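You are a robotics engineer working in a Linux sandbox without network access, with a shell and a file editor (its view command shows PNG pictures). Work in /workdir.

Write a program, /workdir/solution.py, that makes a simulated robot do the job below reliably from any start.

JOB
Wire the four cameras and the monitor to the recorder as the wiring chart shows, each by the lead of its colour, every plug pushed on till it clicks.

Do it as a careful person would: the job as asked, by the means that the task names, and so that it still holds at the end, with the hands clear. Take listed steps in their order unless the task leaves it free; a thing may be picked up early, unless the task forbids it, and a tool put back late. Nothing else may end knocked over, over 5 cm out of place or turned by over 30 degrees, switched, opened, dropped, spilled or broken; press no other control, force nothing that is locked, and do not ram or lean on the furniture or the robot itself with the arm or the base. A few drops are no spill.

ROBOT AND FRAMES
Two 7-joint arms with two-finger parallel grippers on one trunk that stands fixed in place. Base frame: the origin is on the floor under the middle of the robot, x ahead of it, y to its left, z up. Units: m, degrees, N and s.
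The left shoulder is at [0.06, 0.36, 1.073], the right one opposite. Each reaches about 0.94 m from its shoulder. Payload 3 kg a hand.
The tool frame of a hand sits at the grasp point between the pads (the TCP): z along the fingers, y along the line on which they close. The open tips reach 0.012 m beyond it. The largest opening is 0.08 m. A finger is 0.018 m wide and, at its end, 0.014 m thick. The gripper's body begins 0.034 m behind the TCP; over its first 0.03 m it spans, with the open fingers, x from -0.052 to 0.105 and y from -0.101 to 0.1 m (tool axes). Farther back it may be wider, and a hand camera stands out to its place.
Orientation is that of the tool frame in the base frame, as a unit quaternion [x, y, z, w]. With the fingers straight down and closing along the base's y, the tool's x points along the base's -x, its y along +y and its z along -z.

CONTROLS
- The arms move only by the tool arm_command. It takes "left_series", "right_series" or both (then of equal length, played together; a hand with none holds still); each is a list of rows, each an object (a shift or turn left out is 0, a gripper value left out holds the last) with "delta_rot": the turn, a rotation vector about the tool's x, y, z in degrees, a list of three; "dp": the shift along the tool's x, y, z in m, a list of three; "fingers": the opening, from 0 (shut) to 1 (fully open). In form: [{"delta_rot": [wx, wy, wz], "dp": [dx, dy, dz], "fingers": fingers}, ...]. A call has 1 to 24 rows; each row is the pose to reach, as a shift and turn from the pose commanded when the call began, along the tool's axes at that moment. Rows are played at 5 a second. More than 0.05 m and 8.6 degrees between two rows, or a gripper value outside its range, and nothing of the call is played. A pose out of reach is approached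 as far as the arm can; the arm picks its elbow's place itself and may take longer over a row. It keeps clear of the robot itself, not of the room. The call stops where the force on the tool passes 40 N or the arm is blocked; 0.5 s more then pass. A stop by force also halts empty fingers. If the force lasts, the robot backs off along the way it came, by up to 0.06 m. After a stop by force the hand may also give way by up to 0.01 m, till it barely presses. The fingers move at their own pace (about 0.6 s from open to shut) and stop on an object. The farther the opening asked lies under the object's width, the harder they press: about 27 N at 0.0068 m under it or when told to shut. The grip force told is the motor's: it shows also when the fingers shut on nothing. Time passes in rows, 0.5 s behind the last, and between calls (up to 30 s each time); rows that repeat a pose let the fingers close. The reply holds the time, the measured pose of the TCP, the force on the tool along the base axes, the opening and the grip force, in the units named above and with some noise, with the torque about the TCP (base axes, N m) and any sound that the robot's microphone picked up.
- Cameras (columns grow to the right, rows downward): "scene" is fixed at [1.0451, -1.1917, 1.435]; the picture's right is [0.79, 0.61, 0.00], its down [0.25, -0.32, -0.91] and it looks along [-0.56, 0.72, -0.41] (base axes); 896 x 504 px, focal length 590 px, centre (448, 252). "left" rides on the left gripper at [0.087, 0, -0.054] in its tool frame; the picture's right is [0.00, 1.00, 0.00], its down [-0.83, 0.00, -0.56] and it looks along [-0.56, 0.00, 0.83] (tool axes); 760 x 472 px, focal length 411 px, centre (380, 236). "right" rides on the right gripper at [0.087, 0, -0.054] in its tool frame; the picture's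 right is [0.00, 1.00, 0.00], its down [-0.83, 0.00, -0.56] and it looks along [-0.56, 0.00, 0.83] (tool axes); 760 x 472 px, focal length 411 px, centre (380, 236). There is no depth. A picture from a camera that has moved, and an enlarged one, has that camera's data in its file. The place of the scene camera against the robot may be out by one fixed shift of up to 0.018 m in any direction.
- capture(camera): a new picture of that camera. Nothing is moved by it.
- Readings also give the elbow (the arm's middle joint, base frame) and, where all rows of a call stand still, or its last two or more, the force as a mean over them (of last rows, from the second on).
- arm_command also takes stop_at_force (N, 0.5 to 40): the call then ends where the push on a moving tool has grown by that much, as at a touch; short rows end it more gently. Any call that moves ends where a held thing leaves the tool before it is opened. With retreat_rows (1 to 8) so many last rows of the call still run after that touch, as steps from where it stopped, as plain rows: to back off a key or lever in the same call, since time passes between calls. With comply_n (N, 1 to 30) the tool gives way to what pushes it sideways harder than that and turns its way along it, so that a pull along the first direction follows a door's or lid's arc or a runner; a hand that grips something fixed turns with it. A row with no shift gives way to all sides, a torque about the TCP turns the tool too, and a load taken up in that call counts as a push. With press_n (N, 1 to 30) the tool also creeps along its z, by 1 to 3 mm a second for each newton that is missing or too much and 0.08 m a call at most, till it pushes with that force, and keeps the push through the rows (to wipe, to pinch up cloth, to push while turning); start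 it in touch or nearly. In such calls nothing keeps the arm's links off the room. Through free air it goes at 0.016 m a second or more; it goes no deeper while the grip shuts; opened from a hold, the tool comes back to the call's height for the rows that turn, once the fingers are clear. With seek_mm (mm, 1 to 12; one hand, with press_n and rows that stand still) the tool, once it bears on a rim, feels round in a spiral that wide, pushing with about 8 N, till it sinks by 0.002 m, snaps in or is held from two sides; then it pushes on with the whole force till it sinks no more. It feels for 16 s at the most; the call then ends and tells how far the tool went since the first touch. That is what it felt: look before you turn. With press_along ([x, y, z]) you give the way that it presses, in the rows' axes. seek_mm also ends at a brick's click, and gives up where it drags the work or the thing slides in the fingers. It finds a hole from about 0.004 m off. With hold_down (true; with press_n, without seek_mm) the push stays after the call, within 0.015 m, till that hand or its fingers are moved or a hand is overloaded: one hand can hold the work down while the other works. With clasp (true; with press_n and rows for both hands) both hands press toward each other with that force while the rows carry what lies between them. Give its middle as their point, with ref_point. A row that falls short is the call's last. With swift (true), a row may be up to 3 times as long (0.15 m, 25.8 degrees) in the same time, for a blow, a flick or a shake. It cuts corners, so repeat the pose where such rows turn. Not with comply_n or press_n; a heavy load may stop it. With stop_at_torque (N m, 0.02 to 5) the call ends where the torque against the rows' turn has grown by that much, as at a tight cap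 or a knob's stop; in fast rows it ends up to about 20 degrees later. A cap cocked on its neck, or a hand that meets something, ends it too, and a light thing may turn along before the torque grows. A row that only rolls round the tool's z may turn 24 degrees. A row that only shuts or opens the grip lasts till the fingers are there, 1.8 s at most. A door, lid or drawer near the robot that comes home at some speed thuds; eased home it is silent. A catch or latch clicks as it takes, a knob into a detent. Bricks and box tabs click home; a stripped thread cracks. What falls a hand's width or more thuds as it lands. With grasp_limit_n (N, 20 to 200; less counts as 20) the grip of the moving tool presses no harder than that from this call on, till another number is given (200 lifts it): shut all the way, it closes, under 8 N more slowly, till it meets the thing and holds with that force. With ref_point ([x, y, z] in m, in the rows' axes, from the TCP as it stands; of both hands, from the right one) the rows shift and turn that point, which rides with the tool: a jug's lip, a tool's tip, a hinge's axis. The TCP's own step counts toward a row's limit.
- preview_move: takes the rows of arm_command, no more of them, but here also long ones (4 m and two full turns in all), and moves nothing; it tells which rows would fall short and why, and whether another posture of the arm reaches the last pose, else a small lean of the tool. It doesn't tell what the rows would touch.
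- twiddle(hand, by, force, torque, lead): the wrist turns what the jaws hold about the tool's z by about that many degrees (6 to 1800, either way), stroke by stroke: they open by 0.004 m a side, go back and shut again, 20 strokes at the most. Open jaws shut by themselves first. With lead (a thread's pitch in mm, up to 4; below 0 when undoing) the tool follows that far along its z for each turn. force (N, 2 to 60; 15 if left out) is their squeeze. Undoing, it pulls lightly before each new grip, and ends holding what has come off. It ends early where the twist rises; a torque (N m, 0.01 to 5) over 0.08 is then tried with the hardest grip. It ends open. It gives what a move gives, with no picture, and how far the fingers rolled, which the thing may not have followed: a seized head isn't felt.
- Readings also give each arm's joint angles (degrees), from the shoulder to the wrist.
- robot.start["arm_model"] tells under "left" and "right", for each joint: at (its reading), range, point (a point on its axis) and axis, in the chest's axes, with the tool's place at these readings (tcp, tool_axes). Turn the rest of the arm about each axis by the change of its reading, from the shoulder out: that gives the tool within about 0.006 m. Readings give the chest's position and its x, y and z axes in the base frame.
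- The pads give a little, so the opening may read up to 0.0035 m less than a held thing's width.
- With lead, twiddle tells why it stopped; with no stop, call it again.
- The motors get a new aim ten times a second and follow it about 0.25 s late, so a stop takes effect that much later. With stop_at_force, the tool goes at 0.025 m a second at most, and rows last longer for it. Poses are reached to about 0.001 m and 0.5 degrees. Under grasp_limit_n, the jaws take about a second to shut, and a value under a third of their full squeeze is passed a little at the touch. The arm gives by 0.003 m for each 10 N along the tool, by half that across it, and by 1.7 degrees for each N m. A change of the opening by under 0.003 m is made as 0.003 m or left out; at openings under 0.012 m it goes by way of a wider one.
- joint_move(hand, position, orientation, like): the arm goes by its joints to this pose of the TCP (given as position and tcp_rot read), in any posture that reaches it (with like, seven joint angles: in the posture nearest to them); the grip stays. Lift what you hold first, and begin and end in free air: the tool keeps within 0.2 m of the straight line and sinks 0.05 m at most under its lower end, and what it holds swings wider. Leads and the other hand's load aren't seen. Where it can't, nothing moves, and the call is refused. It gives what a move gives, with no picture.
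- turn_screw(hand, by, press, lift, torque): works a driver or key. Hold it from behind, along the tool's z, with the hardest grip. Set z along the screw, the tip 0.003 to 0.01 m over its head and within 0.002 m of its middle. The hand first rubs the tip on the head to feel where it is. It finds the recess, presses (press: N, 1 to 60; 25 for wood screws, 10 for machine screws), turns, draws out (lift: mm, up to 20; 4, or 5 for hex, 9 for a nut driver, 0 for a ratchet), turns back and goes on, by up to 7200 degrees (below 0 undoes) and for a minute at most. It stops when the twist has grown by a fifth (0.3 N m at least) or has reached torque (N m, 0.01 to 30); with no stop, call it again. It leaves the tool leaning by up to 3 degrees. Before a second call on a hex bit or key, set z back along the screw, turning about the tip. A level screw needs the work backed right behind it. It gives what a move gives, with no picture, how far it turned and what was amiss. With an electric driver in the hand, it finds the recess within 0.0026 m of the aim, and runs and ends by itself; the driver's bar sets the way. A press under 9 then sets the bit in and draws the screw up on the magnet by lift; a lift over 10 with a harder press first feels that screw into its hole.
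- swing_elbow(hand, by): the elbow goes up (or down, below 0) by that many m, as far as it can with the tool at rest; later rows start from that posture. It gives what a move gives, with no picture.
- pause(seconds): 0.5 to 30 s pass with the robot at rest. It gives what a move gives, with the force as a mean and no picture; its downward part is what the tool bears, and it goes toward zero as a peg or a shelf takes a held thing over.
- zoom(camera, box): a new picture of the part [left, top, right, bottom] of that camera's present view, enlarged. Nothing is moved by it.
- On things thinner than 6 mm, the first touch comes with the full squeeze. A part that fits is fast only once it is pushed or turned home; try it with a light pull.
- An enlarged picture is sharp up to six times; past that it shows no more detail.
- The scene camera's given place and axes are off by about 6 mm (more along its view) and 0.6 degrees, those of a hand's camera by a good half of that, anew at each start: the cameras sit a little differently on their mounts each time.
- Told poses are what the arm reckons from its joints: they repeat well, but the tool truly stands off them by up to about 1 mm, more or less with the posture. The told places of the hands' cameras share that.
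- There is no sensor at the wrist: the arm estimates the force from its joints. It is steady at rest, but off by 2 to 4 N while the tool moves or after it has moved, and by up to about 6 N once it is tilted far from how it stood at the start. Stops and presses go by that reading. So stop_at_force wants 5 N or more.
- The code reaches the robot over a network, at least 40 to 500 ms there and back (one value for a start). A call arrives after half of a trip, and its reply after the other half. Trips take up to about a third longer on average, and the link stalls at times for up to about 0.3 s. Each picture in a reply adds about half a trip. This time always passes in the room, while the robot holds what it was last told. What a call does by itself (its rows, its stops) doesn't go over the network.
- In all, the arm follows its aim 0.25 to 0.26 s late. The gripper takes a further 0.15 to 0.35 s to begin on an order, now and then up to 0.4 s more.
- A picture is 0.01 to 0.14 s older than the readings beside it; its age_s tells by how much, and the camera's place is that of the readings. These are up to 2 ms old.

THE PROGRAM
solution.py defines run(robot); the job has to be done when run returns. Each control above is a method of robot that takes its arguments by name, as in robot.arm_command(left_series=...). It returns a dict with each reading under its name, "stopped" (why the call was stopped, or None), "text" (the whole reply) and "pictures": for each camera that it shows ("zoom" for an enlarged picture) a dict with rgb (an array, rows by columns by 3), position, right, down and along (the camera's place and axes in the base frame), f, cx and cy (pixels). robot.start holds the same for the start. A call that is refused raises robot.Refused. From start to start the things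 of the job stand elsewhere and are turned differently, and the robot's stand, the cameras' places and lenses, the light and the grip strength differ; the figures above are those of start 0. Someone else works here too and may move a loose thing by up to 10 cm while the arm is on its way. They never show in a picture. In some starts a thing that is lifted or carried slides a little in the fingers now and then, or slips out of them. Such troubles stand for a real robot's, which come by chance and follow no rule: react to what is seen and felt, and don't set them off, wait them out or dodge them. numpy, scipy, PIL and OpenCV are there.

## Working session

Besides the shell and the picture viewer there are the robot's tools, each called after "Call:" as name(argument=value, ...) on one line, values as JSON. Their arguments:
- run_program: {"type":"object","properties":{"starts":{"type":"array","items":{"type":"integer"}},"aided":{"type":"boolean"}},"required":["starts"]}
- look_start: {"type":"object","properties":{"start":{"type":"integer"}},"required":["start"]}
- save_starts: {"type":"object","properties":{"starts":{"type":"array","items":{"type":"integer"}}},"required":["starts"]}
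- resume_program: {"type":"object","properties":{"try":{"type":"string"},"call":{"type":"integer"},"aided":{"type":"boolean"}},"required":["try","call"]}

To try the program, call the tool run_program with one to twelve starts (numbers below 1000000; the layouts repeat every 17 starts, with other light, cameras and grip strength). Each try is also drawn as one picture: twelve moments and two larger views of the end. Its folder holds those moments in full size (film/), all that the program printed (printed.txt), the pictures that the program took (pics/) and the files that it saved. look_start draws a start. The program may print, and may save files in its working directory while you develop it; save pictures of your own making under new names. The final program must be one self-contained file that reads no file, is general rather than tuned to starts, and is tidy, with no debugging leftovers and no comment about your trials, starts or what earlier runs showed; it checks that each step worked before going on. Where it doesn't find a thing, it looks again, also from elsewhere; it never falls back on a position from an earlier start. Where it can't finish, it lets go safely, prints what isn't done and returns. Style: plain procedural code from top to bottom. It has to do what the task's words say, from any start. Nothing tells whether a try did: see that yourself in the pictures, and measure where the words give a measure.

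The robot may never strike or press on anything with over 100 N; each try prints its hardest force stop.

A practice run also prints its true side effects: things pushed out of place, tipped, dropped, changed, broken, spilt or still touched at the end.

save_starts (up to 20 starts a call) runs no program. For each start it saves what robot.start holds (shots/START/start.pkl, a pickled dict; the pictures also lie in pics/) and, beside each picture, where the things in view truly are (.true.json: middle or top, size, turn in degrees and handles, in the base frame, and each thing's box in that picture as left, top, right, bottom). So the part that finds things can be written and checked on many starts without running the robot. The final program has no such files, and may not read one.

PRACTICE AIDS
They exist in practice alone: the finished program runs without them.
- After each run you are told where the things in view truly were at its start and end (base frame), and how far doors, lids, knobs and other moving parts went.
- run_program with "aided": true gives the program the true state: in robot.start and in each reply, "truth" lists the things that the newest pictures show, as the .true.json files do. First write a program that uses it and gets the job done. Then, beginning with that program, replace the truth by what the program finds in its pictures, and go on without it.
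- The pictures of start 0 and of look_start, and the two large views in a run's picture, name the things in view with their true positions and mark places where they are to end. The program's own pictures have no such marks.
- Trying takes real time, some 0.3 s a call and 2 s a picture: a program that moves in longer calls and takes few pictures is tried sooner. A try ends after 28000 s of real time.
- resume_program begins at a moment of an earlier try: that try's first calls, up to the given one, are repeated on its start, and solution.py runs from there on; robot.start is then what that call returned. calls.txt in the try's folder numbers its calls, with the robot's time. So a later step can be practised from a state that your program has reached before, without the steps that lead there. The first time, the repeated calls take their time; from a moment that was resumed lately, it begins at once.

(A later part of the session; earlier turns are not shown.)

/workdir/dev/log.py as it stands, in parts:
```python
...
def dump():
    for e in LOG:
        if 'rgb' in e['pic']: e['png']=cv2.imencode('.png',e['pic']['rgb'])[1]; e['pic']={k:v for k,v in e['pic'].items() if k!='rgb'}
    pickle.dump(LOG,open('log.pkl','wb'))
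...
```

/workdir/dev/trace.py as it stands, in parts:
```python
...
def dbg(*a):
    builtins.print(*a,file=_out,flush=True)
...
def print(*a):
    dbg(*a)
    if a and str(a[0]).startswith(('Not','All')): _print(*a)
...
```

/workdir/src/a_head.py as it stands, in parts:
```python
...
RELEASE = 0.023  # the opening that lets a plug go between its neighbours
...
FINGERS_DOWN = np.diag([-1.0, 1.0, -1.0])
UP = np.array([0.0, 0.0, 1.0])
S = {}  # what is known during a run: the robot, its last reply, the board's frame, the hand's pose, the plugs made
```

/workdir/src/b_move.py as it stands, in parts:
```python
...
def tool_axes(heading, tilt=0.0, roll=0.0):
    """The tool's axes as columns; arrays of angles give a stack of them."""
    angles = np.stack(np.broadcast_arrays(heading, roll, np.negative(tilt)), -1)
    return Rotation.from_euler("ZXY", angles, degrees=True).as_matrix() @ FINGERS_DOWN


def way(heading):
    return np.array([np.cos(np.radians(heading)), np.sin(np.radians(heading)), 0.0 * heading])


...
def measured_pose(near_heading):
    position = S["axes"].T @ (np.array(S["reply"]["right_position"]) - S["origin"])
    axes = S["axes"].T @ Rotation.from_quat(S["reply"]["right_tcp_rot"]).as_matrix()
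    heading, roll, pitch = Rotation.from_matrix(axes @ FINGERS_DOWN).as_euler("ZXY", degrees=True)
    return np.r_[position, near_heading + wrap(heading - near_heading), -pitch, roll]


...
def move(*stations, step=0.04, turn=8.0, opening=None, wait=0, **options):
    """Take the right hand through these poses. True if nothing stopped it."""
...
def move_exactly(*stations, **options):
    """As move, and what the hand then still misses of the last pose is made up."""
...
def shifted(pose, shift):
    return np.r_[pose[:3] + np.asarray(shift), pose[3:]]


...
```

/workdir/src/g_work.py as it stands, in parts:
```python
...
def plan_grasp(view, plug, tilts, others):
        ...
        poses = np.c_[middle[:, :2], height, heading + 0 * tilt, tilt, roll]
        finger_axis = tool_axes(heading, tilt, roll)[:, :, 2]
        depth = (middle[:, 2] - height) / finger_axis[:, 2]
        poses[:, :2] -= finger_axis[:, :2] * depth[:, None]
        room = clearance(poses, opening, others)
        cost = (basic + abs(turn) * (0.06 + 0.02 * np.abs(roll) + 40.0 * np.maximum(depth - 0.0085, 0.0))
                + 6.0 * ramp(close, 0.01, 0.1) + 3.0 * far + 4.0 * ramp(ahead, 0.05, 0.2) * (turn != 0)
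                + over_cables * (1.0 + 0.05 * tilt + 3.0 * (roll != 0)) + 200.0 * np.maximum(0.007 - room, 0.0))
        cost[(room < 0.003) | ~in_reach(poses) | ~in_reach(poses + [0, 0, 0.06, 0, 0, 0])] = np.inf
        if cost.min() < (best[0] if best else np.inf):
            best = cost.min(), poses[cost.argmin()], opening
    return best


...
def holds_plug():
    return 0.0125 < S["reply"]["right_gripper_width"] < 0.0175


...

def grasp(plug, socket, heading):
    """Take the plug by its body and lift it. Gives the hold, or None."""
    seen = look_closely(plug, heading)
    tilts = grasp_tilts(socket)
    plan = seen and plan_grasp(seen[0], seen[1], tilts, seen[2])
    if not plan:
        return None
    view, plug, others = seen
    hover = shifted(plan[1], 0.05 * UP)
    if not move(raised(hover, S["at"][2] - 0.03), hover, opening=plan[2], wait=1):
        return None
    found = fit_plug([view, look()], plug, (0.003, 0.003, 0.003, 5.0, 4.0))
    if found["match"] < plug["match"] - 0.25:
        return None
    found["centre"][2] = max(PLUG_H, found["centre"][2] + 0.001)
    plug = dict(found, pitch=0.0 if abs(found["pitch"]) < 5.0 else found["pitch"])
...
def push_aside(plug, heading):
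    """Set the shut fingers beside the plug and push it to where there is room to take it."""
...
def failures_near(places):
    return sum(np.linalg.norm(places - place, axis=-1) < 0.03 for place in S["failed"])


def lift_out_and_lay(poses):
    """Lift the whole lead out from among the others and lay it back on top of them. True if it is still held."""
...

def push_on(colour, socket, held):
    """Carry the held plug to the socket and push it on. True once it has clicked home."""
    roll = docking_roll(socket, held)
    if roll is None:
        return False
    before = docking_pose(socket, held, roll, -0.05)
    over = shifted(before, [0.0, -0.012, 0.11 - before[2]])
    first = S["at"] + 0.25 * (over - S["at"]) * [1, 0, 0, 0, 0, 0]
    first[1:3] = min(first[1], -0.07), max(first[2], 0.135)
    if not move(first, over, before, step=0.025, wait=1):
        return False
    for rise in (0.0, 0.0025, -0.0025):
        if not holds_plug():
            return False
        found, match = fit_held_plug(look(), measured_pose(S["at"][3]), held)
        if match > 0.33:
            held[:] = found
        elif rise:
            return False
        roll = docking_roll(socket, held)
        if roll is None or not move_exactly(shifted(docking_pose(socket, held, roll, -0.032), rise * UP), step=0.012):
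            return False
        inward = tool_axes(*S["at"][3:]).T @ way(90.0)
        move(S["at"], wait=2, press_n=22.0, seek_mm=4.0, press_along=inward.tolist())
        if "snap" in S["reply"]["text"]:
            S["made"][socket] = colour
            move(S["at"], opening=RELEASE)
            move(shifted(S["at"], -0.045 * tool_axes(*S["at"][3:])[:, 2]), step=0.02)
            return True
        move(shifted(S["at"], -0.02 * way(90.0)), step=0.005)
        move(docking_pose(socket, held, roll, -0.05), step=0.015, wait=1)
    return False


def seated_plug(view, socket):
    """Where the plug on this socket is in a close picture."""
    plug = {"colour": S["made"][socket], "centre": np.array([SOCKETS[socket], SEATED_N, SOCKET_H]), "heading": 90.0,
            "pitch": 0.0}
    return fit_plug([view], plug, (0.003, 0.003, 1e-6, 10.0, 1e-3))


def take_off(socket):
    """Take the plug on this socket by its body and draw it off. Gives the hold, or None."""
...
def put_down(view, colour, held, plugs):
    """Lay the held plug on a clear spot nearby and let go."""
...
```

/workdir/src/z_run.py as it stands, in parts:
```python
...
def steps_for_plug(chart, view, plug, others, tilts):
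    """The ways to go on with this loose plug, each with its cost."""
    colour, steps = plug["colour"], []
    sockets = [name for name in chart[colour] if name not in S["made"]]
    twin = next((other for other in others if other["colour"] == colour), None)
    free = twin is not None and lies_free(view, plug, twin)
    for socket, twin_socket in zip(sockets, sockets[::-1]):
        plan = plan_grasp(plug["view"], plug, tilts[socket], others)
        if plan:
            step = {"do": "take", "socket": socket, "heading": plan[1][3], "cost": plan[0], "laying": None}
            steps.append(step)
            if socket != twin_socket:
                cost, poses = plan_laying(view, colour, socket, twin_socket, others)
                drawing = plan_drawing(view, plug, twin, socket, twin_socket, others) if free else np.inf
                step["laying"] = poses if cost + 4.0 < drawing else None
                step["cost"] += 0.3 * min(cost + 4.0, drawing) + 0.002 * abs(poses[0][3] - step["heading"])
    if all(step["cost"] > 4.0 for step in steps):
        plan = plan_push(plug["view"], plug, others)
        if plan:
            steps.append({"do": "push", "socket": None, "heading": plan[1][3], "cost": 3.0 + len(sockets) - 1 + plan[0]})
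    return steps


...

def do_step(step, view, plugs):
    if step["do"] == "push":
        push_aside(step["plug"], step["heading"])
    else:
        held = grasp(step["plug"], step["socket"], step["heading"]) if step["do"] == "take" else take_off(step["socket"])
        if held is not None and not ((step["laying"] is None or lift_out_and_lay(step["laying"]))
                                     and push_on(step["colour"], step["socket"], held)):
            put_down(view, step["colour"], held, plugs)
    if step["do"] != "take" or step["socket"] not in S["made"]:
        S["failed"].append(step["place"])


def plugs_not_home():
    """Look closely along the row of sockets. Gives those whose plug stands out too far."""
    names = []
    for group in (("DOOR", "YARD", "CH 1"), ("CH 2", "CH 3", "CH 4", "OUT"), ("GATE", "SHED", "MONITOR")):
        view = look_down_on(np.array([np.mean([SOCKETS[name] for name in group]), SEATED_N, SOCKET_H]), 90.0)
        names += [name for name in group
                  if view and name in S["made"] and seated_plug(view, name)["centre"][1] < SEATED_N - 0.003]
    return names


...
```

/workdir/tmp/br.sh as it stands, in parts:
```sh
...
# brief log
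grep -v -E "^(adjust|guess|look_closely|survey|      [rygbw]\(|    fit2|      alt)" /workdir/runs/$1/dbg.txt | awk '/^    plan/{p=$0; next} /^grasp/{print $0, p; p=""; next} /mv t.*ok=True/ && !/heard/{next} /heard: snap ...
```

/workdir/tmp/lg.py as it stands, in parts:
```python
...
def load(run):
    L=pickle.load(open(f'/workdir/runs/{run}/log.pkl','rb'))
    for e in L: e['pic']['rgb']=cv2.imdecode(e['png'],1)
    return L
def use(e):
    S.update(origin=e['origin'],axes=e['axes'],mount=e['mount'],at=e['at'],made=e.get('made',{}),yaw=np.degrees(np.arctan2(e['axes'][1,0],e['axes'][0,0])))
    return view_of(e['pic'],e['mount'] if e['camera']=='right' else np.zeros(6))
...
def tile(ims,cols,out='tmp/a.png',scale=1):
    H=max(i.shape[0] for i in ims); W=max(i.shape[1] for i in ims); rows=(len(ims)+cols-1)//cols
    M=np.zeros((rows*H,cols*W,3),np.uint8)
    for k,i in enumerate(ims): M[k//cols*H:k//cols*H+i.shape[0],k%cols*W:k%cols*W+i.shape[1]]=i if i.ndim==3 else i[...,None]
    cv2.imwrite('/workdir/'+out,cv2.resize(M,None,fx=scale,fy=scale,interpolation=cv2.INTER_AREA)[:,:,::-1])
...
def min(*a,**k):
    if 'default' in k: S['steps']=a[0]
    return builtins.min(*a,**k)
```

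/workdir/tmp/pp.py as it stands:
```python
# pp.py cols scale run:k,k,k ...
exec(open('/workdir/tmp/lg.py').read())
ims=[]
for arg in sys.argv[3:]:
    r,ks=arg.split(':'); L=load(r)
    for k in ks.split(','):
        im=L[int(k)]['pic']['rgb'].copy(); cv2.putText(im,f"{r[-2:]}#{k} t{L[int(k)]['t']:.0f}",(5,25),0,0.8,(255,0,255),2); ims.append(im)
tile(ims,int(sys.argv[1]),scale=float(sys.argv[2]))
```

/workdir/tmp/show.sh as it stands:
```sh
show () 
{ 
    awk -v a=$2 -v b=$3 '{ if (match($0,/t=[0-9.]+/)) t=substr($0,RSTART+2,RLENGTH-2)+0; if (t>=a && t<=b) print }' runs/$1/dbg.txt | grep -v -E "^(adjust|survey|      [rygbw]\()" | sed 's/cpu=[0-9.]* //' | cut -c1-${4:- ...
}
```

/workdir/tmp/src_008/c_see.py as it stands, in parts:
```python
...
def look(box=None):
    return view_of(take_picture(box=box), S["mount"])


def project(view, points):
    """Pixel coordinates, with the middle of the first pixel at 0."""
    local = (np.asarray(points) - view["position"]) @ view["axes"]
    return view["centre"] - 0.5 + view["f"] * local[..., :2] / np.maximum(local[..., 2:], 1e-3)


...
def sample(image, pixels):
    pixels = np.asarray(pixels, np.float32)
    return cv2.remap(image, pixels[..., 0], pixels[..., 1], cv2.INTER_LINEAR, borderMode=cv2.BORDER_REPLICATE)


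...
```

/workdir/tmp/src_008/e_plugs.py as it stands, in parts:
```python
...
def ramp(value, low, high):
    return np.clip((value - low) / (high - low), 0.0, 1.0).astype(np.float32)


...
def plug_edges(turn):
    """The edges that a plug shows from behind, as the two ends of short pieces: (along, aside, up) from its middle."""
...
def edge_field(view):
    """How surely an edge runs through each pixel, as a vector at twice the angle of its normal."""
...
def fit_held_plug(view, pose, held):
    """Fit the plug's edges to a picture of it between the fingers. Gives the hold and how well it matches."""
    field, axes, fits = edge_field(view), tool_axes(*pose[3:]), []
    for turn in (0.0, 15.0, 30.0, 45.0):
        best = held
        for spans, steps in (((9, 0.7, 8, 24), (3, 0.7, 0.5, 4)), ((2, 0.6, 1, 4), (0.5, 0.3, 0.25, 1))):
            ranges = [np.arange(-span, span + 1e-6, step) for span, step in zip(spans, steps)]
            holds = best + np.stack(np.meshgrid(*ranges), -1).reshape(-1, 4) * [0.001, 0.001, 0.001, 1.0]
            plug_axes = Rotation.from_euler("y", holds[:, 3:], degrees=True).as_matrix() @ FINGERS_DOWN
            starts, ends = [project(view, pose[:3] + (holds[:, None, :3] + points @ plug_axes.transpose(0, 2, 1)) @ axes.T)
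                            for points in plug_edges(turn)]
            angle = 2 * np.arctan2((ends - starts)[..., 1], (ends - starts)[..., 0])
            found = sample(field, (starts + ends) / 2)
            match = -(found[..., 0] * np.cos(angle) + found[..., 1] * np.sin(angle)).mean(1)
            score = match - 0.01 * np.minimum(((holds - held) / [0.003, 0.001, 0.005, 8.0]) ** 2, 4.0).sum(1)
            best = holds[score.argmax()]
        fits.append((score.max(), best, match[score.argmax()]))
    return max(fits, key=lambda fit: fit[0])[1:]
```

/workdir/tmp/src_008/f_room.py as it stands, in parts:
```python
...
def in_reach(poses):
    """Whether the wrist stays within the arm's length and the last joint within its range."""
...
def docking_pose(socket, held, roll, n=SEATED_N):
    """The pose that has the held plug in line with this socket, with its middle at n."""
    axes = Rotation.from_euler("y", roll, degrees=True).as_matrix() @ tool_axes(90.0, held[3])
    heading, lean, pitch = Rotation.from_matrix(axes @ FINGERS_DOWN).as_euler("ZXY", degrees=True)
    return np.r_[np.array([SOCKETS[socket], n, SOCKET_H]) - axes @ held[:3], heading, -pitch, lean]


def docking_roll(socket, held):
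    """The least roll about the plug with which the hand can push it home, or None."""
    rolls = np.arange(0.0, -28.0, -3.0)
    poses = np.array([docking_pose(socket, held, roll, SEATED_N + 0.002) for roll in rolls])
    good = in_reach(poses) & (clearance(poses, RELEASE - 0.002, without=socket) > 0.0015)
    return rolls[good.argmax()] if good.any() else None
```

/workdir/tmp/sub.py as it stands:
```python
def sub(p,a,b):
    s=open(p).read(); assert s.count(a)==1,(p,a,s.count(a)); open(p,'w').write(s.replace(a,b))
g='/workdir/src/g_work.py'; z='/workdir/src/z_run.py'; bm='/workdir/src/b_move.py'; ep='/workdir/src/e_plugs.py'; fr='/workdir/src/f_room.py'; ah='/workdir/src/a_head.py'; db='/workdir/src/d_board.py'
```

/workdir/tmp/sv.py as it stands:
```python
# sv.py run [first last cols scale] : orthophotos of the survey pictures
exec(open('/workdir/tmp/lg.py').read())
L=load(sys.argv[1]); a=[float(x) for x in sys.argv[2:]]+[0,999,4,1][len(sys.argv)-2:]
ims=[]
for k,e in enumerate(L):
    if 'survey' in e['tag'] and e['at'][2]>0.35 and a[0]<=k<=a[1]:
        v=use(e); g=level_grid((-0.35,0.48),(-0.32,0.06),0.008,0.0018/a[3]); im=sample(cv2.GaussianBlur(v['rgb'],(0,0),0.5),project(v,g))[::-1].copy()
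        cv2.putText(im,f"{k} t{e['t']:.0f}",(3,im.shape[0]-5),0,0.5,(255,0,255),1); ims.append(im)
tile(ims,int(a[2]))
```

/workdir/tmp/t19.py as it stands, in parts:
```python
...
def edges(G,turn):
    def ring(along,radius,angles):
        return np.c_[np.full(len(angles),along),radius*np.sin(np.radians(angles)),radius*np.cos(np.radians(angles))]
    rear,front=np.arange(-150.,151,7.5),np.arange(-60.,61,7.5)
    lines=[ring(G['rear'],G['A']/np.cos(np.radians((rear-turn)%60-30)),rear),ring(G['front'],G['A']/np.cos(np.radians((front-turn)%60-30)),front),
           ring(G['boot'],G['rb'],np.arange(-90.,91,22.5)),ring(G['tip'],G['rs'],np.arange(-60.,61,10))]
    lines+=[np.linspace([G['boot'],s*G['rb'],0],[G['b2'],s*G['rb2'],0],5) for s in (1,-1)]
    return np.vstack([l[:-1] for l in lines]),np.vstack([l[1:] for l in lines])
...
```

```bash
cd /workdir && sed -i "s/line.append(f\"\[{m\[2\]}\]{m\[3\]} /line.append(f\"[{m[2]}]{'' if m[3]=='take' else m[3]+' '}/" tmp/sm.py && python tmp/sm.py 014; python tmp/sv.py 014_start37 0 999 5 0.8
```

```text
## 014_start25 layout 8
   [10]w(-0.26,-0.12)>MONITORL [15]w(0.01,-0.12)>OUT (c7.8 t0) !heard thud@129 !mv@129:the held thing left the tool; the comman(d111) !push_on-FAIL [21]w(-0.00,-0.12)>OUT (c7.9 t0) [28]b(0.33,-0.08)>YARDL !GRASP-FAIL(c18.3 t42) [33]push b(-0.09,-0.11) [37]b(-0.09,-0.09)>YARDL [44]b(0.16,-0.21)>CH 4 [51]y(0.33,-0.13)>DOORL [58]y(0.07,-0.17)>CH 2 (c7.5 t0) [65]g(-0.25,-0.20)>CH 3L [70]g(0.29,-0.14)>SHED [75]r(0.24,-0.23)>GATE [80]r(-0.16,-0.23)>CH 1 All ten plugs are home.
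   seated n -0.0149..-0.0138 skew 2 minmatch 0.66
## 014_start27 layout 10
   [10]g(-0.25,-0.14)>CH 3L [15]g(0.29,-0.18)>SHED [20]b(-0.14,-0.10)>YARDL [25]push b(0.18,-0.13) [27]b(0.16,-0.10)>CH 4 [32]push y(-0.15,-0.04) [34]y(-0.15,-0.14)>DOORL (c10.2 t18) [39]y(0.10,-0.16)>CH 2 [44]w(0.23,-0.22)>MONITORL [49]unplug w(0.32,-0.01)>MONITORL !heard pop@485 [52]w(0.02,-0.18)>OUT [57]r(-0.06,-0.24)>CH 1 [62]r(0.23,-0.25)>GATE All ten plugs are home.
   seated n -0.0148..-0.0140 skew 3 minmatch 0.66
## 014_start37 layout 3
   [10]g(-0.19,-0.15)>SHEDL [15]g(-0.08,-0.09)>CH 3 [20]r(0.30,-0.11)>GATEL !push_on-FAIL [25]push b(0.29,-0.06) [27]b(0.28,-0.10)>YARDL [32]b(0.20,-0.13)>CH 4 (c8.6 t-18) [37]r(-0.17,-0.17)>CH 1L [42]unplug r(-0.07,-0.01)>CH 1L !heard pop@492 [47]r(0.27,-0.16)>GATE !mv@595:seek(d16) !mv@621:seek(d16) [56]y(0.19,-0.14)>DOORL [61]y(0.04,-0.12)>CH 2 [66]w(0.21,-0.22)>MONITOR !push_on-FAIL [71]w(-0.00,-0.21)>MONITORL [76]w(0.02,-0.11)>OUT (c5.4 t-9) !mv@941:seek(d28) !mv@969:seek(d37) !m0.33 !mv@992:seek(d38) !push_on-FAIL [83]w(0.07,-0.09)>OUT All ten plugs are home.
   seated n -0.0157..-0.0138 skew 3 minmatch 0.69
## 014_start38 layout 4
   [10]g(0.32,-0.14)>SHEDL [15]g(-0.10,-0.16)>CH 3 [20]y(-0.04,-0.17)>DOORL [25]y(0.10,-0.11)>CH 2 [30]push b(-0.15,-0.05) [32]b(-0.15,-0.10)>YARDL [37]b(0.19,-0.15)>CH 4 [42]w(-0.23,-0.20)>MONITORL [47]push w(0.01,-0.15) [49]w(0.00,-0.19)>OUT [54]r(-0.08,-0.25)>CH 1 [59]r(0.24,-0.23)>GATE All ten plugs are home.
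   seated n -0.0159..-0.0135 skew 6 minmatch 0.66
## 014_start39 layout 5
   [12]g(0.18,-0.14)>SHED [19]g(-0.10,-0.13)>CH 3 [26]push b(-0.17,-0.04) [30]b(-0.16,-0.10)>YARDL !mv@249:seek(d13) !mv@250:astray(d7) [38]b(0.14,-0.17)>CH 4 (c7.4 t0) [45]y(-0.05,-0.05)>DOORL !mv@344:astray(d8) !mv@347:astray(d8) !GRASP-FAIL(c7.8 t-18) !mv@348:astray(d8) [50]w(0.22,-0.19)>MONITORL !GRASP-FAIL(noplan) [54]w(-0.20,-0.14)>MONITORL [61]w(-0.01,-0.13)>OUT !mv@493:seek(d23) !mv@507:seek(d19) [70]push y(-0.04,-0.05) [74]y(-0.07,-0.12)>DOORL [79]push y(0.10,-0.17) [81]y(0.10,-0.22)>CH 2 [86]r(-0.15,-0.25)>CH 1 [91]r(0.24,-0.23)>GATE All ten plugs are home.
   seated n -0.0148..-0.0135 skew 2 minmatch 0.66
## 014_start40 layout 6
   [10]push b(-0.24,-0.06) [12]b(-0.24,-0.10)>YARD [17]b(0.17,-0.05)>CH 4 !GRASP-FAIL(c2.9 t42) [20]b(0.17,-0.04)>CH 4 [25]g(-0.26,-0.14)>SHEDL [30]unplug g(0.23,-0.01)>SHEDL !heard pop@273 [33]g(-0.11,-0.13)>CH 3 (c9.3 t30) [38]y(0.28,-0.16)>DOORL [43]y(0.11,-0.07)>CH 2 [48]w(0.24,-0.20)>MONITORL !GRASP-FAIL(noplan) [50]w(-0.18,-0.25)>MONITORL [55]w(-0.01,-0.12)>OUT [60]r(-0.05,-0.22)>CH 1 [65]r(0.24,-0.23)>GATE All ten plugs are home.
   seated n -0.0166..-0.0140 skew 2 minmatch 0.64
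```

View /workdir/tmp/a.png

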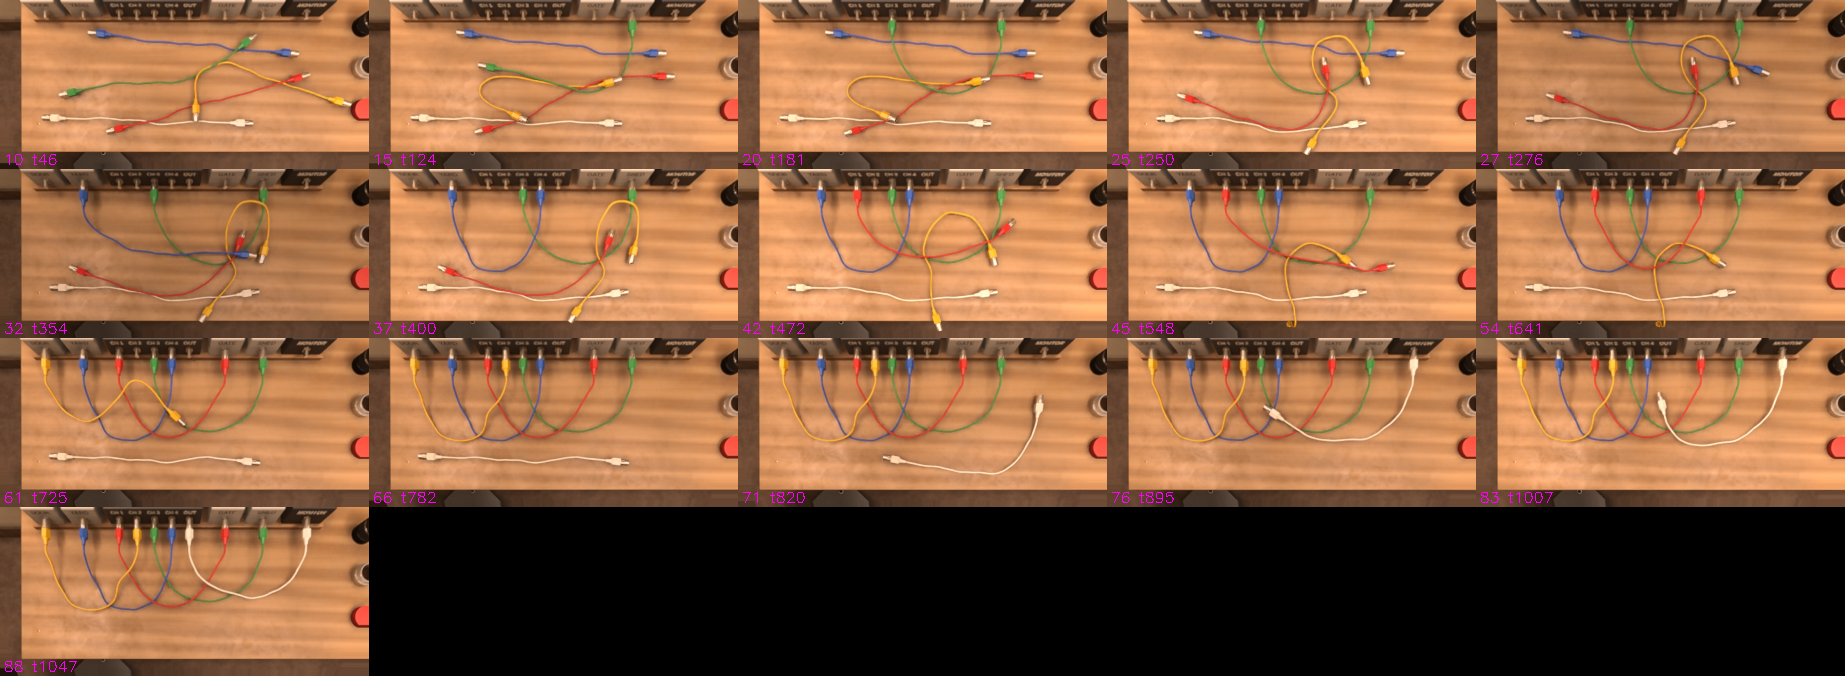

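```bash
cd /workdir && . tmp/show.sh; f(){ grep -E "^grasp|fit_held|first touch|CAUGHT|ok=False|FAIL|push_on" | sed -e 's/stopped in row . (right hand): //; s/the right tool went since the first touch/went/; s/head pan, tilt: \[[^]]*\]//; s/; the commanded pose is now the measured one//; s/truth inhand/T/' | cut -c1-290; }; show 014_start37 195 250 500| f; echo; show 014_start37 560 641 500 | f; echo; show 014_start37 795 820 500| f; echo; show 014_start37 905 1000 500 | f; echo; show 014_start39 220 262 500 | f; echo;  show 014_start39 335 350 500 | f; echo; show 014_start39 470 525 500 | f
```

```text
grasp t=203 pic23: [-0.0020 0.0000 0.0073 10.0]
fit_held_plug t=236 pic24: [-0.0005 -0.0004 0.0066 5.0] m0.59 T [-0.0001 0.0001 0.0065] tilt 96 (hand tilt 10.2)
push_on t=236 pic24: False

grasp t=576 pic50: [-0.0020 0.0000 0.0073 10.0]
fit_held_plug t=581 pic51: [-0.0010 -0.0004 0.0073 14.0] m0.61 T [-0.0012 -0.0005 0.0076] tilt 86 (hand tilt 9.6)
    mv t=595.9 ok=False goal[0.1494 -0.0350 0.0407 90.1 13.9 0.1] meas[0.1510 -0.0197 0.0437 92.2 11.9 -0.1] F=[1.8, 1.2, -1.1] w=0.0142 went: [0.004, 0.0024, 0.0032] | it sank and bears again, or is held from two sides [19.9, 55.8, 8.1, 79.7, -3.7, 33.8, -20.5]
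fit_held_plug t=599 pic52: [-0.0015 -0.0004 0.0083 19.0] m0.64 T [-0.0002 0.0000 0.0078] tilt 85 (hand tilt 13.9)
    mv t=621.9 ok=False goal[0.1496 -0.0361 0.0434 90.0 19.0 0.0] meas[0.1494 -0.0200 0.0412 89.8 18.5 -0.4] F=[-3.9, -6.5, -3.6] w=0.0142 went: [0.0025, 0.0034, -0.0003] [18.6, 54.6, 9.2, 85.6, -2.7, 22.9, -19.7]
fit_held_plug t=625 pic53: [-0.0005 -0.0008 0.0083 19.0] m0.70 T [0.0003 -0.0012 0.0075] tilt 91 (hand tilt 19.5)
    mv t=633.8 ok=False goal[0.1492 -0.0352 0.0387 90.0 19.0 0.0] meas[0.1496 -0.0171 0.0403 90.2 18.0 0.1] F=[-2.4, -1.1, 1.2] w=0.0142 went: [0.0066, 0.0065, 0.0014] | heard: snap | it sank and bears again, or is held from two sides [18.2, 55.3, 9.8, 84.1, -2.7, 24.4, -20.3]
push_on t=637 pic53: True

grasp t=801 pic69: [-0.0020 0.0000 0.0073 10.0]
fit_held_plug t=806 pic70: [-0.0005 -0.0003 0.0043 3.0] m0.41 T [-0.0002 0.0001 0.0051] tilt 98 (hand tilt 10.2)
push_on t=806 pic70: False

grasp t=914 pic79: [-0.0059 0.0000 0.0070 6.0]
fit_held_plug t=918 pic80: [-0.0049 0.0003 0.0145 28.0] m0.42 T [-0.0052 -0.0005 0.0030] tilt 97 (hand tilt 6.1)
    mv t=941.9 ok=False goal[0.0745 -0.0434 0.0444 89.7 28.3 0.0] meas[0.0758 -0.0150 0.0449 89.8 28.1 0.5] F=[-5.6, -3.7, 0.6] w=0.0144 went: [0.0008, -0.0009, 0.0005] [9.5, 55.2, 22.1, 93.8, -36.6, 9.2, 8.6]
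fit_held_plug t=945 pic81: [-0.0144 -0.0004 0.0148 27.0] m0.37 T [-0.0044 -0.0004 0.0031] tilt 119 (hand tilt 28.0)
    mv t=969.9 ok=False goal[0.0736 -0.0515 0.0426 90.0 27.0 0.0] meas[0.0695 -0.0149 0.0441 90.5 27.1 -0.5] F=[-3.5, -3.4, -2.1] w=0.0144 went: [-0.0028, 0.0028, 0.0004] [11.7, 54.4, 20.3, 94.0, -35.2, 9.7, 8.1]
fit_held_plug t=974 pic82: [-0.0139 -0.0004 0.0143 27.0] m0.33 T [-0.0052 -0.0002 0.0027] tilt 118 (hand tilt 26.9)
    mv t=992.1 ok=False goal[0.0736 -0.0509 0.0374 90.0 27.0 0.0] meas[0.0687 -0.0147 0.0470 90.2 26.6 -0.7] F=[-6.3, -3.3, -2.7] w=0.0144 went: [-0.0019, 0.0049, 0.0079] [12.4, 53.8, 19.8, 94.1, -33.9, 10.4, 7.7]
push_on t=996 pic82: False

fit_held_plug t=227 pic34: [-0.0005 -0.0004 0.0068 9.0] m0.63 T [-0.0017 0.0004 0.0072] tilt 92 (hand tilt 9.9)
    mv t=249.2 ok=False goal[-0.1504 -0.0335 0.0402 90.0 9.0 -0.0] meas[-0.1504 -0.0208 0.0400 90.6 8.9 -1.1] F=[-12.8, -2.1, 0.8] w=0.0142 went: [0.003, 0.0024, -0.0004] [26.4, 53.6, 22.8, 88.4, -32.6, 35.4, 19.4]
    mv t=250.7 ok=False goal[-0.1504 -0.0408 0.0400 90.6 8.9 -1.1] meas[-0.1442 -0.0383 0.0413 89.9 9.3 -1.3] F=[0.9, 0.3, 0.9] w=0.0142  [25.4, 50.5, 22.2, 93.8, -33.3, 32.5, 21.2]
fit_held_plug t=252 pic35: [-0.0020 -0.0004 0.0081 7.0] m0.66 T [-0.0008 0.0006 0.0076] tilt 92 (hand tilt 8.6)
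    mv t=261.3 ok=False goal[-0.1502 -0.0350 0.0435 89.8 6.7 0.3] meas[-0.1503 -0.0170 0.0418 90.4 5.0 0.4] F=[-2.9, -3.4, 0.3] w=0.0142 went: [0.0048, 0.0045, 0.0004] | heard: snap | it sank and bears again, or is held from two sides [26.1, 55.4, 24.4, 83.9, -29.2, 41.8, 16.1]

    mv t=344.8 ok=False goal[-0.0418 -0.0534 0.0193 125.0 18.0 -7.0] meas[-0.0406 -0.0532 0.0268 125.0 18.2 -7.2] F=[-0.6, -2.5, 12.7] w=0.0  [5.4, 54.5, 30.4, 99.8, -43.6, 18.2, -19.9]
    mv t=347.0 ok=False goal[-0.0418 -0.0534 0.0193 125.0 18.0 -7.0] meas[-0.0407 -0.0535 0.0272 125.0 18.2 -7.2] F=[1.3, 1.2, -0.6] w=0.031  [5.4, 54.4, 30.4, 100.0, -43.6, 18.1, -19.9]
grasp t=347 pic47: None
    mv t=348.6 ok=False goal[-0.0407 -0.0535 0.1200 125.0 18.2 -7.2] meas[-0.0418 -0.0533 0.1121 125.1 17.9 -6.8] F=[1.5, -1.0, -0.2] w=0.031  [0.0, 45.4, 37.9, 104.1, -37.9, 25.2, -23.2]

grasp t=479 pic64: [0.0020 0.0000 0.0089 6.0]
fit_held_plug t=484 pic65: [0.0040 -0.0007 0.0122 29.0] m0.53 T [0.0035 0.0003 0.0093] tilt 89 (hand tilt 6.0)
    mv t=493.1 ok=False goal[0.0733 -0.0344 0.0461 90.0 29.0 0.0] meas[0.0738 -0.0113 0.0503 89.9 28.2 0.0] F=[-0.2, -2.0, -1.2] w=0.0158 went: [0.004, 0.0057, 0.0028] | it sank and bears again, or is held from two sides [-2.3, 61.4, 33.5, 87.6, -51.4, 16.8, 11.6]
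fit_held_plug t=496 pic66: [0.0025 -0.0007 0.0117 9.0] m0.37 T [0.0033 -0.0003 0.0085] tilt 118 (hand tilt 28.6)
    mv t=507.4 ok=False goal[0.0733 -0.0314 0.0479 90.0 9.0 -0.0] meas[0.0756 -0.0128 0.0525 89.9 7.1 0.2] F=[-1.0, -2.3, 0.0] w=0.0157 went: [0.0091, 0.0072, 0.0048] | it sank and bears again, or is held from two sides [3.1, 63.8, 36.3, 73.3, -40.1, 48.5, 1.6]
fit_held_plug t=511 pic67: [0.0030 -0.0004 0.0094 2.0] m0.44 T [0.0037 -0.0004 0.0083] tilt 98 (hand tilt 9.0)
    mv t=521.6 ok=False goal[0.0736 -0.0293 0.0405 90.0 2.0 0.0] meas[0.0737 -0.0110 0.0414 90.7 -0.5 0.7] F=[-2.0, -3.6, 1.9] w=0.0157 went: [0.0053, 0.0051, 0.0004] | heard: snap | it sank and bears again, or is held from two sides [8.2, 68.5, 34.6, 61.9, -36.9, 60.2, -2.3]
push_on t=525 pic67: True
```

```bash
cd /workdir && cat > tmp/hd.py <<'E'
# collect held-plug pictures with the true hold -> tmp/held.pkl
exec(open('/workdir/tmp/lg.py').read())
import re,os
D=[]
for d in sorted(glob.glob('runs/0[1-9]*')):
    r=os.path.basename(d)
    if r<'012': continue
    L=None; prior=None
    for l in open(d+'/dbg.txt'):
        m=re.match(r'choose_step.*=+ \w+ (\w+)',l)
        if m: col=m[1]
        m=re.match(r'(grasp|take_off) t=.*: \[(.*)\]',l)
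        if m: prior=np.array(m[2].split(),float); n=0
        m=re.match(r'(see|fit)_held_plug.*pic(\d+): \[(.*?)\] m(\S+) truth inhand \[(.*?)\] tilt (\S+) \(hand tilt (\S+)\)',l)
        if m and m[6]!='None':
            L=L or load(r); e=L[int(m[2])]; v=use(e); T=np.array(m[5].split(),float)
            if np.linalg.norm(T)<0.03:
                D.append(dict(name=f'{r[1:3]}/{r[-2:]}#{m[2]}',view=v,pose=e['at'],prior=prior,true=np.r_[T,float(m[7])-(float(m[6])-90)],col=col,n=n,found=np.array(m[3].split(),float),m=float(m[4])))
            n+=1
pickle.dump(D,open('tmp/held.pkl','wb')); print(len(D))
E
python tmp/hd.py; python - <<'E'
exec(open('/workdir/tmp/lg.py').read())
D=pickle.load(open('tmp/held.pkl','rb'))
def draw(d,h,c,im):
    axes=tool_axes(*d['pose'][3:]); pa=Rotation.from_euler('y',h[3],degrees=True).as_matrix()@FINGERS_DOWN
    a,b=[project(d['view'],d['pose'][:3]+(h[:3]+p@pa.T)@axes.T) for p in plug_edges(0.)]
    for p,q in zip(a,b): cv2.line(im,tuple(((p-[300,300])*2+.5).round().astype(int)),tuple(((q-[300,300])*2+.5).round().astype(int)),c,1)
ims=[];ims2=[]
for d in D:
    e=d['found']-d['true']
    if abs(e[3])>7 or abs(e[2])>0.003:
        print(d['name'],d['col'],d['n'],'prior',(d['prior']*[1e3,1e3,1e3,1]).round(1),'true',(d['true']*[1e3,1e3,1e3,1]).round(1),'found',(d['found']*[1e3,1e3,1e3,1]).round(1),d['m'])
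        im=cv2.resize(d['view']['rgb'][300:,300:470],None,fx=2,fy=2); raw=im.copy(); draw(d,d['found'],(255,0,0),im); draw(d,d['true'],(0,255,0),im); cv2.putText(im,d['name'],(3,15),0,0.5,(255,0,255),1)
        if d['col']=='white': ims.append(im); ims2.append(raw)
tile(ims2[:5]+ims[:5],len(ims[:5]),scale=0.9)
E
```

```text
139
12/24#22 blue 0 prior [-1.4  0.   8.5 18. ] true [ 2.9  0.2  8.6 53.1] found [-1.4  0.   8.5 18. ] 0.28
12/24#23 blue 1 prior [-1.4  0.   8.5 18. ] true [ 2.8  0.4  8.2 53.7] found [-1.4  0.   8.5 18. ] 0.29
12/24#24 blue 2 prior [-1.4  0.   8.5 18. ] true [ 3.2  0.8  8.4 54.8] found [-1.4  0.   8.5 18. ] 0.29
13/34#60 white 0 prior [-1.9  0.   9.2 21. ] true [ 1.8 -1.  10.  17.9] found [-2.4 -1.   8.7 27. ] 0.47
13/34#75 red 0 prior [-2.   0.   7.3 10. ] true [  2.1   0.1  14.1 -32.8] found [ 8.5 -0.3  9.8  8. ] 0.37
14/25#25 white 0 prior [-2.   0.   9.3  6. ] true [ 1.  -0.4  9.6  6.1] found [-0.5  0.   9.8 15. ] 0.45
14/37#80 white 0 prior [-5.9  0.   7.   6. ] true [-5.2 -0.5  3.  -0.9] found [-4.9  0.3 14.5 28. ] 0.42
14/37#81 white 1 prior [-5.9  0.   7.   6. ] true [-4.4 -0.4  3.1 -1. ] found [-14.4  -0.4  14.8  27. ] 0.37
14/37#82 white 2 prior [-5.9  0.   7.   6. ] true [-5.2 -0.2  2.7 -1.1] found [-13.9  -0.4  14.3  27. ] 0.33
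14/39#65 white 0 prior [2.  0.  8.9 6. ] true [3.5 0.3 9.3 7. ] found [ 4.  -0.7 12.2 29. ] 0.53
14/39#66 white 1 prior [2.  0.  8.9 6. ] true [ 3.3 -0.3  8.5  0.6] found [ 2.5 -0.7 11.7  9. ] 0.37
```

View /workdir/tmp/a.png

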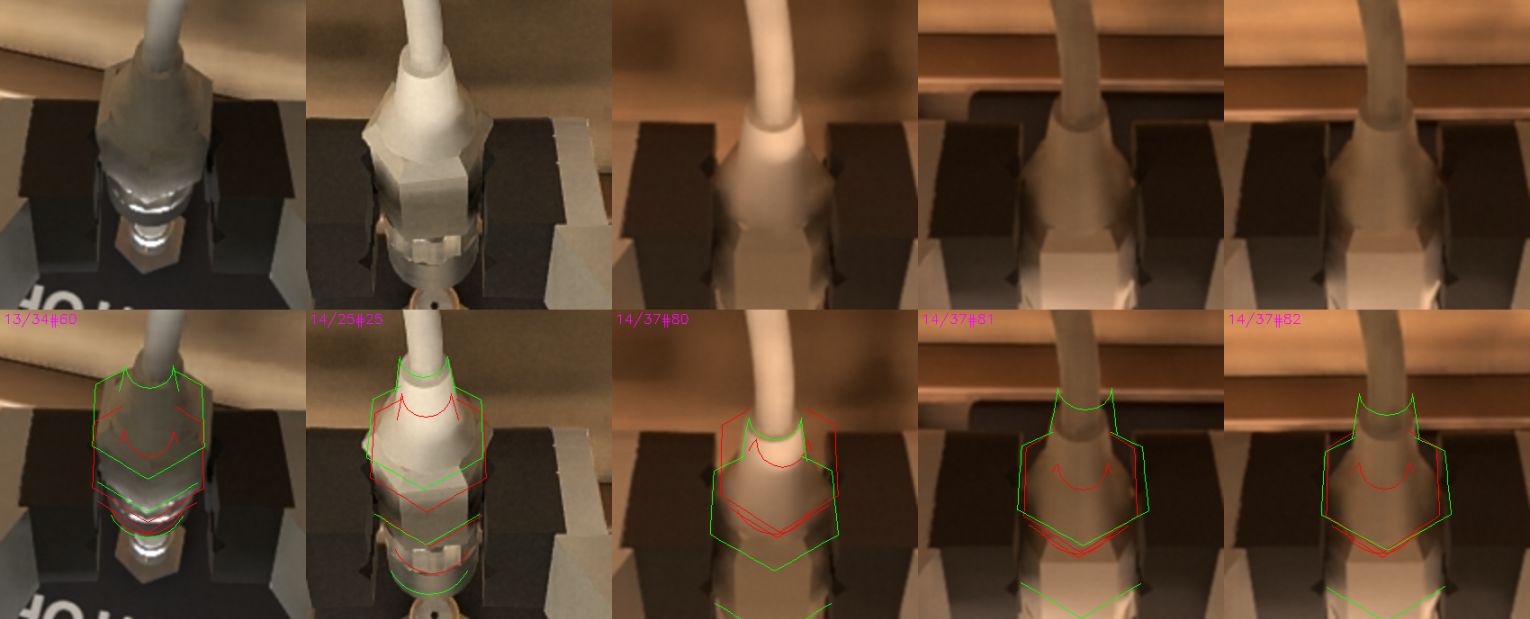

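```bash
cd /workdir && cat > tmp/t23.py <<'E'
exec(open('/workdir/tmp/lg.py').read())
D=[d for d in pickle.load(open('tmp/held.pkl','rb')) if -20<d['true'][3]<35]
def fit(view, pose, held, px, w, cap):
    field, axes, fits = edge_field(view), tool_axes(*pose[3:]), []
    for turn in (0.0, 15.0, 30.0, 45.0):
        best = held; E=plug_edges(turn); front=E[0][:,0]>0
        for spans, steps in (((9, 0.7, 8, 24), (3, 0.7, 0.5, 4)), ((2, 0.6, 1, 4), (0.5, 0.3, 0.25, 1))):
            ranges = [np.arange(-span, span + 1e-6, step) for span, step in zip(spans, steps)]
            holds = best + np.stack(np.meshgrid(*ranges), -1).reshape(-1, 4) * [0.001, 0.001, 0.001, 1.0]
            plug_axes = Rotation.from_euler("y", holds[:, 3:], degrees=True).as_matrix() @ FINGERS_DOWN
            starts, ends = [project(view, pose[:3] + (holds[:, None, :3] + points @ plug_axes.transpose(0, 2, 1)) @ axes.T) for points in E]
            angle = 2 * np.arctan2((ends - starts)[..., 1], (ends - starts)[..., 0])
            found = sample(field, (starts + ends) / 2)
            along = -(found[..., 0] * np.cos(angle) + found[..., 1] * np.sin(angle))
            if px:
                apart=starts[:,48,1]-starts[:,20,1]
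                along[:,front]*=ramp(apart,*px)[:,None]
            match=along.mean(1)
            score = match - w * np.minimum(((holds - held) / [0.003, 0.001, 0.005, 8.0]) ** 2, cap).sum(1)
            best = holds[score.argmax()]
        fits.append((score.max(), best, match[score.argmax()]))
    return max(fits, key=lambda fit: fit[0])[1:]
def nose(h): return h[:3]+0.024*tool_axes(90.,h[3]).T@way(90.)
for P in eval(sys.argv[1]):
    R=[]
    for d in D:
        h,m=fit(d['view'],d['pose'],d['prior'],*P)
        R.append(((tool_axes(90.,h[3])@(nose(h)-nose(d['true'])))[2]*1000,h[3]-d['true'][3],m))
    R=np.array(R); bad=(abs(R[:,0])>2.5)|(abs(R[:,1])>6)
    print(P,'rms',np.sqrt((R[:,:2]**2).mean(0)).round(2),'bad',[(D[k]['name'],D[k]['col'][0],R[k].round(2).tolist()) for k in np.nonzero(bad)[0]],flush=True)
E
(python tmp/t23.py "[((2,12),0.01,4.0),((4,16),0.01,4.0)]" > tmp/o1 &  python tmp/t23.py "[((2,12),0.015,6.0),((2,10),0.01,12.0)]" > tmp/o2; wait; cat tmp/o1 tmp/o2)
```

```text
((2, 12), 0.01, 4.0) rms [2.51 3.11] bad [('12/24#44', 'y', [-3.45, 1.0, 0.74]), ('13/26#59', 'w', [-2.84, 6.8, 0.53]), ('13/26#66', 'r', [-3.08, -0.9, 0.41]), ('13/34#60', 'w', [-3.31, 6.1, 0.45]), ('14/25#25', 'w', [-3.16, 8.9, 0.46]), ('14/27#14', 'g', [-3.13, 1.1, 0.61]), ('14/37#19', 'g', [-2.61, -1.1, 0.57]), ('14/37#80', 'w', [-20.17, 25.9, 0.35]), ('14/37#81', 'w', [-7.69, 15.0, 0.3]), ('14/37#82', 'w', [-8.89, 4.1, 0.35]), ('14/39#66', 'w', [-7.59, 11.4, 0.27]), ('14/40#29', 'g', [-2.73, 1.1, 0.65]), ('14/40#54', 'w', [-2.53, 1.0, 0.43])]
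((4, 16), 0.01, 4.0) rms [1.92 2.33] bad [('12/24#44', 'y', [-3.45, 1.0, 0.74]), ('13/26#59', 'w', [-2.84, 6.8, 0.53]), ('13/26#66', 'r', [-3.08, -0.9, 0.41]), ('14/25#25', 'w', [-3.16, 8.9, 0.46]), ('14/27#14', 'g', [-3.13, 1.1, 0.61]), ('14/37#19', 'g', [-2.61, -1.1, 0.57]), ('14/37#80', 'w', [-7.76, 10.9, 0.29]), ('14/37#81', 'w', [-7.69, 15.0, 0.3]), ('14/37#82', 'w', [-8.89, 4.1, 0.35]), ('14/39#66', 'w', [-7.59, 11.4, 0.27]), ('14/40#29', 'g', [-2.73, 1.1, 0.65]), ('14/40#54', 'w', [-2.53, 1.0, 0.41])]
((2, 12), 0.015, 6.0) rms [1.75 2.21] bad [('12/24#44', 'y', [-3.45, 1.0, 0.74]), ('13/26#59', 'w', [-2.84, 6.8, 0.53]), ('13/34#60', 'w', [-3.34, 6.1, 0.44]), ('14/27#14', 'g', [-3.13, 1.1, 0.61]), ('14/37#80', 'w', [-7.76, 10.9, 0.29]), ('14/37#81', 'w', [-7.69, 15.0, 0.3]), ('14/39#66', 'w', [-7.84, 11.4, 0.25]), ('14/40#29', 'g', [-2.89, 1.1, 0.64]), ('14/40#54', 'w', [-2.53, 1.0, 0.43])]
((2, 10), 0.01, 12.0) rms [1.76 2.34] bad [('12/24#44', 'y', [-3.45, 1.0, 0.74]), ('13/26#59', 'w', [-2.84, 6.8, 0.53]), ('13/34#60', 'w', [-3.34, 6.1, 0.44]), ('14/25#25', 'w', [-3.16, 8.9, 0.46]), ('14/27#14', 'g', [-3.13, 1.1, 0.61]), ('14/37#19', 'g', [-2.61, -1.1, 0.57]), ('14/37#80', 'w', [-7.76, 10.9, 0.29]), ('14/37#81', 'w', [-7.69, 15.0, 0.3]), ('14/39#66', 'w', [-7.59, 11.4, 0.27]), ('14/40#29', 'g', [-2.73, 1.1, 0.65]), ('14/40#54', 'w', [-2.53, 1.0, 0.43])]
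```

```bash
cd /workdir && python - <<'E'
exec(open('tmp/sub.py').read())
sub(ep,'''        best = held
        for spans''','''        best, edges = held, plug_edges(turn)
        for spans''')
sub(ep,'''            starts, ends = [project(view, pose[:3] + (holds[:, None, :3] + points @ plug_axes.transpose(0, 2, 1)) @ axes.T)
                            for points in plug_edges(turn)]
''','''            starts, ends, top = [project(view, pose[:3] + (holds[:, None, :3] + points @ plug_axes.swapaxes(1, 2)) @ axes.T)
                                 for points in (*edges, np.array([[-0.0101, 0.0, 0.008], [0.0053, 0.0, 0.008]]))]
''')
sub(ep,'''            match = -(found[..., 0] * np.cos(angle) + found[..., 1] * np.sin(angle)).mean(1)
            score = match - 0.01 * np.minimum(((holds - held) / [0.003, 0.001, 0.005, 8.0]) ** 2, 4.0).sum(1)
''','''            # Seen along the plug, its front edges fall on its rear ones and are not counted again.
            weight = np.where(edges[0][:, 0] > 0.0, ramp(np.diff(top[..., 1]), 4.0, 16.0), 1.0)
            match = -(weight * (found[..., 0] * np.cos(angle) + found[..., 1] * np.sin(angle))).mean(1)
            score = match - 0.013 * np.minimum(((holds - held) / [0.003, 0.001, 0.005, 8.0]) ** 2, 6.0).sum(1)
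''')
sub(fr,'''    return rolls[good.argmax()] if good.any() else None
''','''    return rolls[good.argmax()] if good.any() else None


def docking_line(socket, held):
    """The poses 0.05 and 0.032 before the socket, if need be with the plug a little off level about its tip, or None."""
    for slant in (0.0, 2.0, -2.0, 4.0, -4.0, 6.0):
        swing = (tool_axes(90.0, held[3]) - tool_axes(90.0, held[3] + slant)).T @ way(90.0)
        slanted = held + np.r_[0.022 * swing, slant]
        roll = docking_roll(socket, slanted)
        if roll is not None:
            return [docking_pose(socket, slanted, roll, n) for n in (-0.05, -0.032)]
    return None
''')
s=open(g).read(); a=s.index("def push_on"); b=s.index("def seated_plug")
open(g,'w').write(s[:a]+'''def push_on(colour, socket, held):
    """Carry the held plug to the socket and push it on. True once it has clicked home."""
    line = docking_line(socket, held)
    if line is None:
        return False
    over = shifted(line[0], [0.0, -0.012, 0.11 - line[0][2]])
    first = S["at"] + 0.25 * (over - S["at"]) * [1, 0, 0, 0, 0, 0]
    first[1:3] = min(first[1], -0.07), max(first[2], 0.135)
    if not move(first, over, line[0], step=0.025, wait=1):
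        return False
    for rise in (0.0, 0.0025, -0.0025):
        if not holds_plug():
            return False
        found, match = fit_held_plug(look(), measured_pose(S["at"][3]), held)
        if match > 0.36:
            held[:] = found
        elif rise:
            return False
        line = docking_line(socket, held)
        if line is None or not move_exactly(shifted(line[1], rise * UP), step=0.012):
            return False
        inward = tool_axes(*S["at"][3:]).T @ way(90.0)
        move(S["at"], wait=2, press_n=22.0, seek_mm=4.0, press_along=inward.tolist())
        if "snap" in S["reply"]["text"]:
            S["made"][socket] = colour
            move(S["at"], opening=RELEASE)
            move(shifted(S["at"], -0.045 * tool_axes(*S["at"][3:])[:, 2]), step=0.02)
            return True
        move(shifted(S["at"], -0.02 * way(90.0)), step=0.005)
        move(line[0], step=0.015, wait=1)
    return False


'''+s[b:])
sub(g,'''        cost[(room < 0.003) | ~in_reach(poses)''','''        cost += 1500.0 * np.maximum(depth - 0.0098, 0.0)
        cost[(room < 0.003) | (depth > 0.0113) | ~in_reach(poses)''')
sub(g,'''def grasp(plug, socket, heading):
    """Take the plug by its body and lift it. Gives the hold, or None."""''','''def grasp(plug, socket, heading, limit):
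    """Take the plug by its body and lift it, unless from close by that costs over the limit. Gives the hold, or None."""''')
sub(g,'''    if not plan:
        return None
    view, plug, others = seen''','''    if not plan or plan[0] > limit:
        return None
    view, plug, others = seen''')
sub(z,'''            step = {"do": "take", "socket": socket, "heading": plan[1][3], "cost": plan[0], "laying": None}
''','''            step = {"do": "take", "socket": socket, "heading": plan[1][3], "cost": plan[0], "laying": None,
                    "limit": max(plan[0], 3.0) + 6.0 + 4.0 * failures_near(plug["centre"])}
''')
s=open(z).read(); a=s.index("def do_step"); b=s.index("def plugs_not_home")
open(z,'w').write(s[:a]+'''def do_step(step, view, plugs):
    held = None
    if step["do"] == "push":
        push_aside(step["plug"], step["heading"])
    elif step["do"] == "take":
        held = grasp(step["plug"], step["socket"], step["heading"], step["limit"])
    else:
        held = take_off(step["socket"])
    if held is not None:
        laid = step["laying"] is None or lift_out_and_lay(step["laying"])
        if not (laid and push_on(step["colour"], step["socket"], held)):
            put_down(view, step["colour"], held, plugs)
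    if step["do"] != "take" or step["socket"] not in S["made"]:
        S["failed"].append(step["place"])


'''+s[b:])
E
python - <<'E'
exec(open('/workdir/tmp/lg.py').read())
D=[d for d in pickle.load(open('tmp/held.pkl','rb'))]
out=[]
for d in D:
    h,m=fit_held_plug(d['view'],d['pose'],d['prior'])
    if m<0.42: out.append(f"{d['name']}{d['col'][0]} m{m:.2f} t{d['true'][3]:.0f} e{h[3]-d['true'][3]:.0f} z{1000*(h[2]-d['true'][2]):.1f}")
print(' | '.join(out))
E
python tmp/pp.py 3 0.66 014_start25:18,19,20,28,31,32
```

```text
12/24#22b m0.26 t53 e-29 z-1.8 | 12/24#23b m0.28 t54 e-27 z-1.2 | 12/24#24b m0.30 t55 e-26 z-1.4 | 12/28#25g m0.41 t22 e-4 z-0.7 | 13/26#66r m0.41 t10 e0 z1.2 | 13/34#75r m0.34 t-33 e39 z0.5 | 14/37#70w m0.40 t2 e1 z-2.1 | 14/37#80w m0.29 t-1 e11 z3.8 | 14/37#81w m0.30 t-1 e15 z2.2 | 14/37#82w m0.33 t-1 e1 z-0.9 | 14/39#66w m0.27 t1 e11 z3.4 | 14/40#32g m0.41 t8 e-0 z0.9 | 14/40#54w m0.41 t20 e1 z2.5
```

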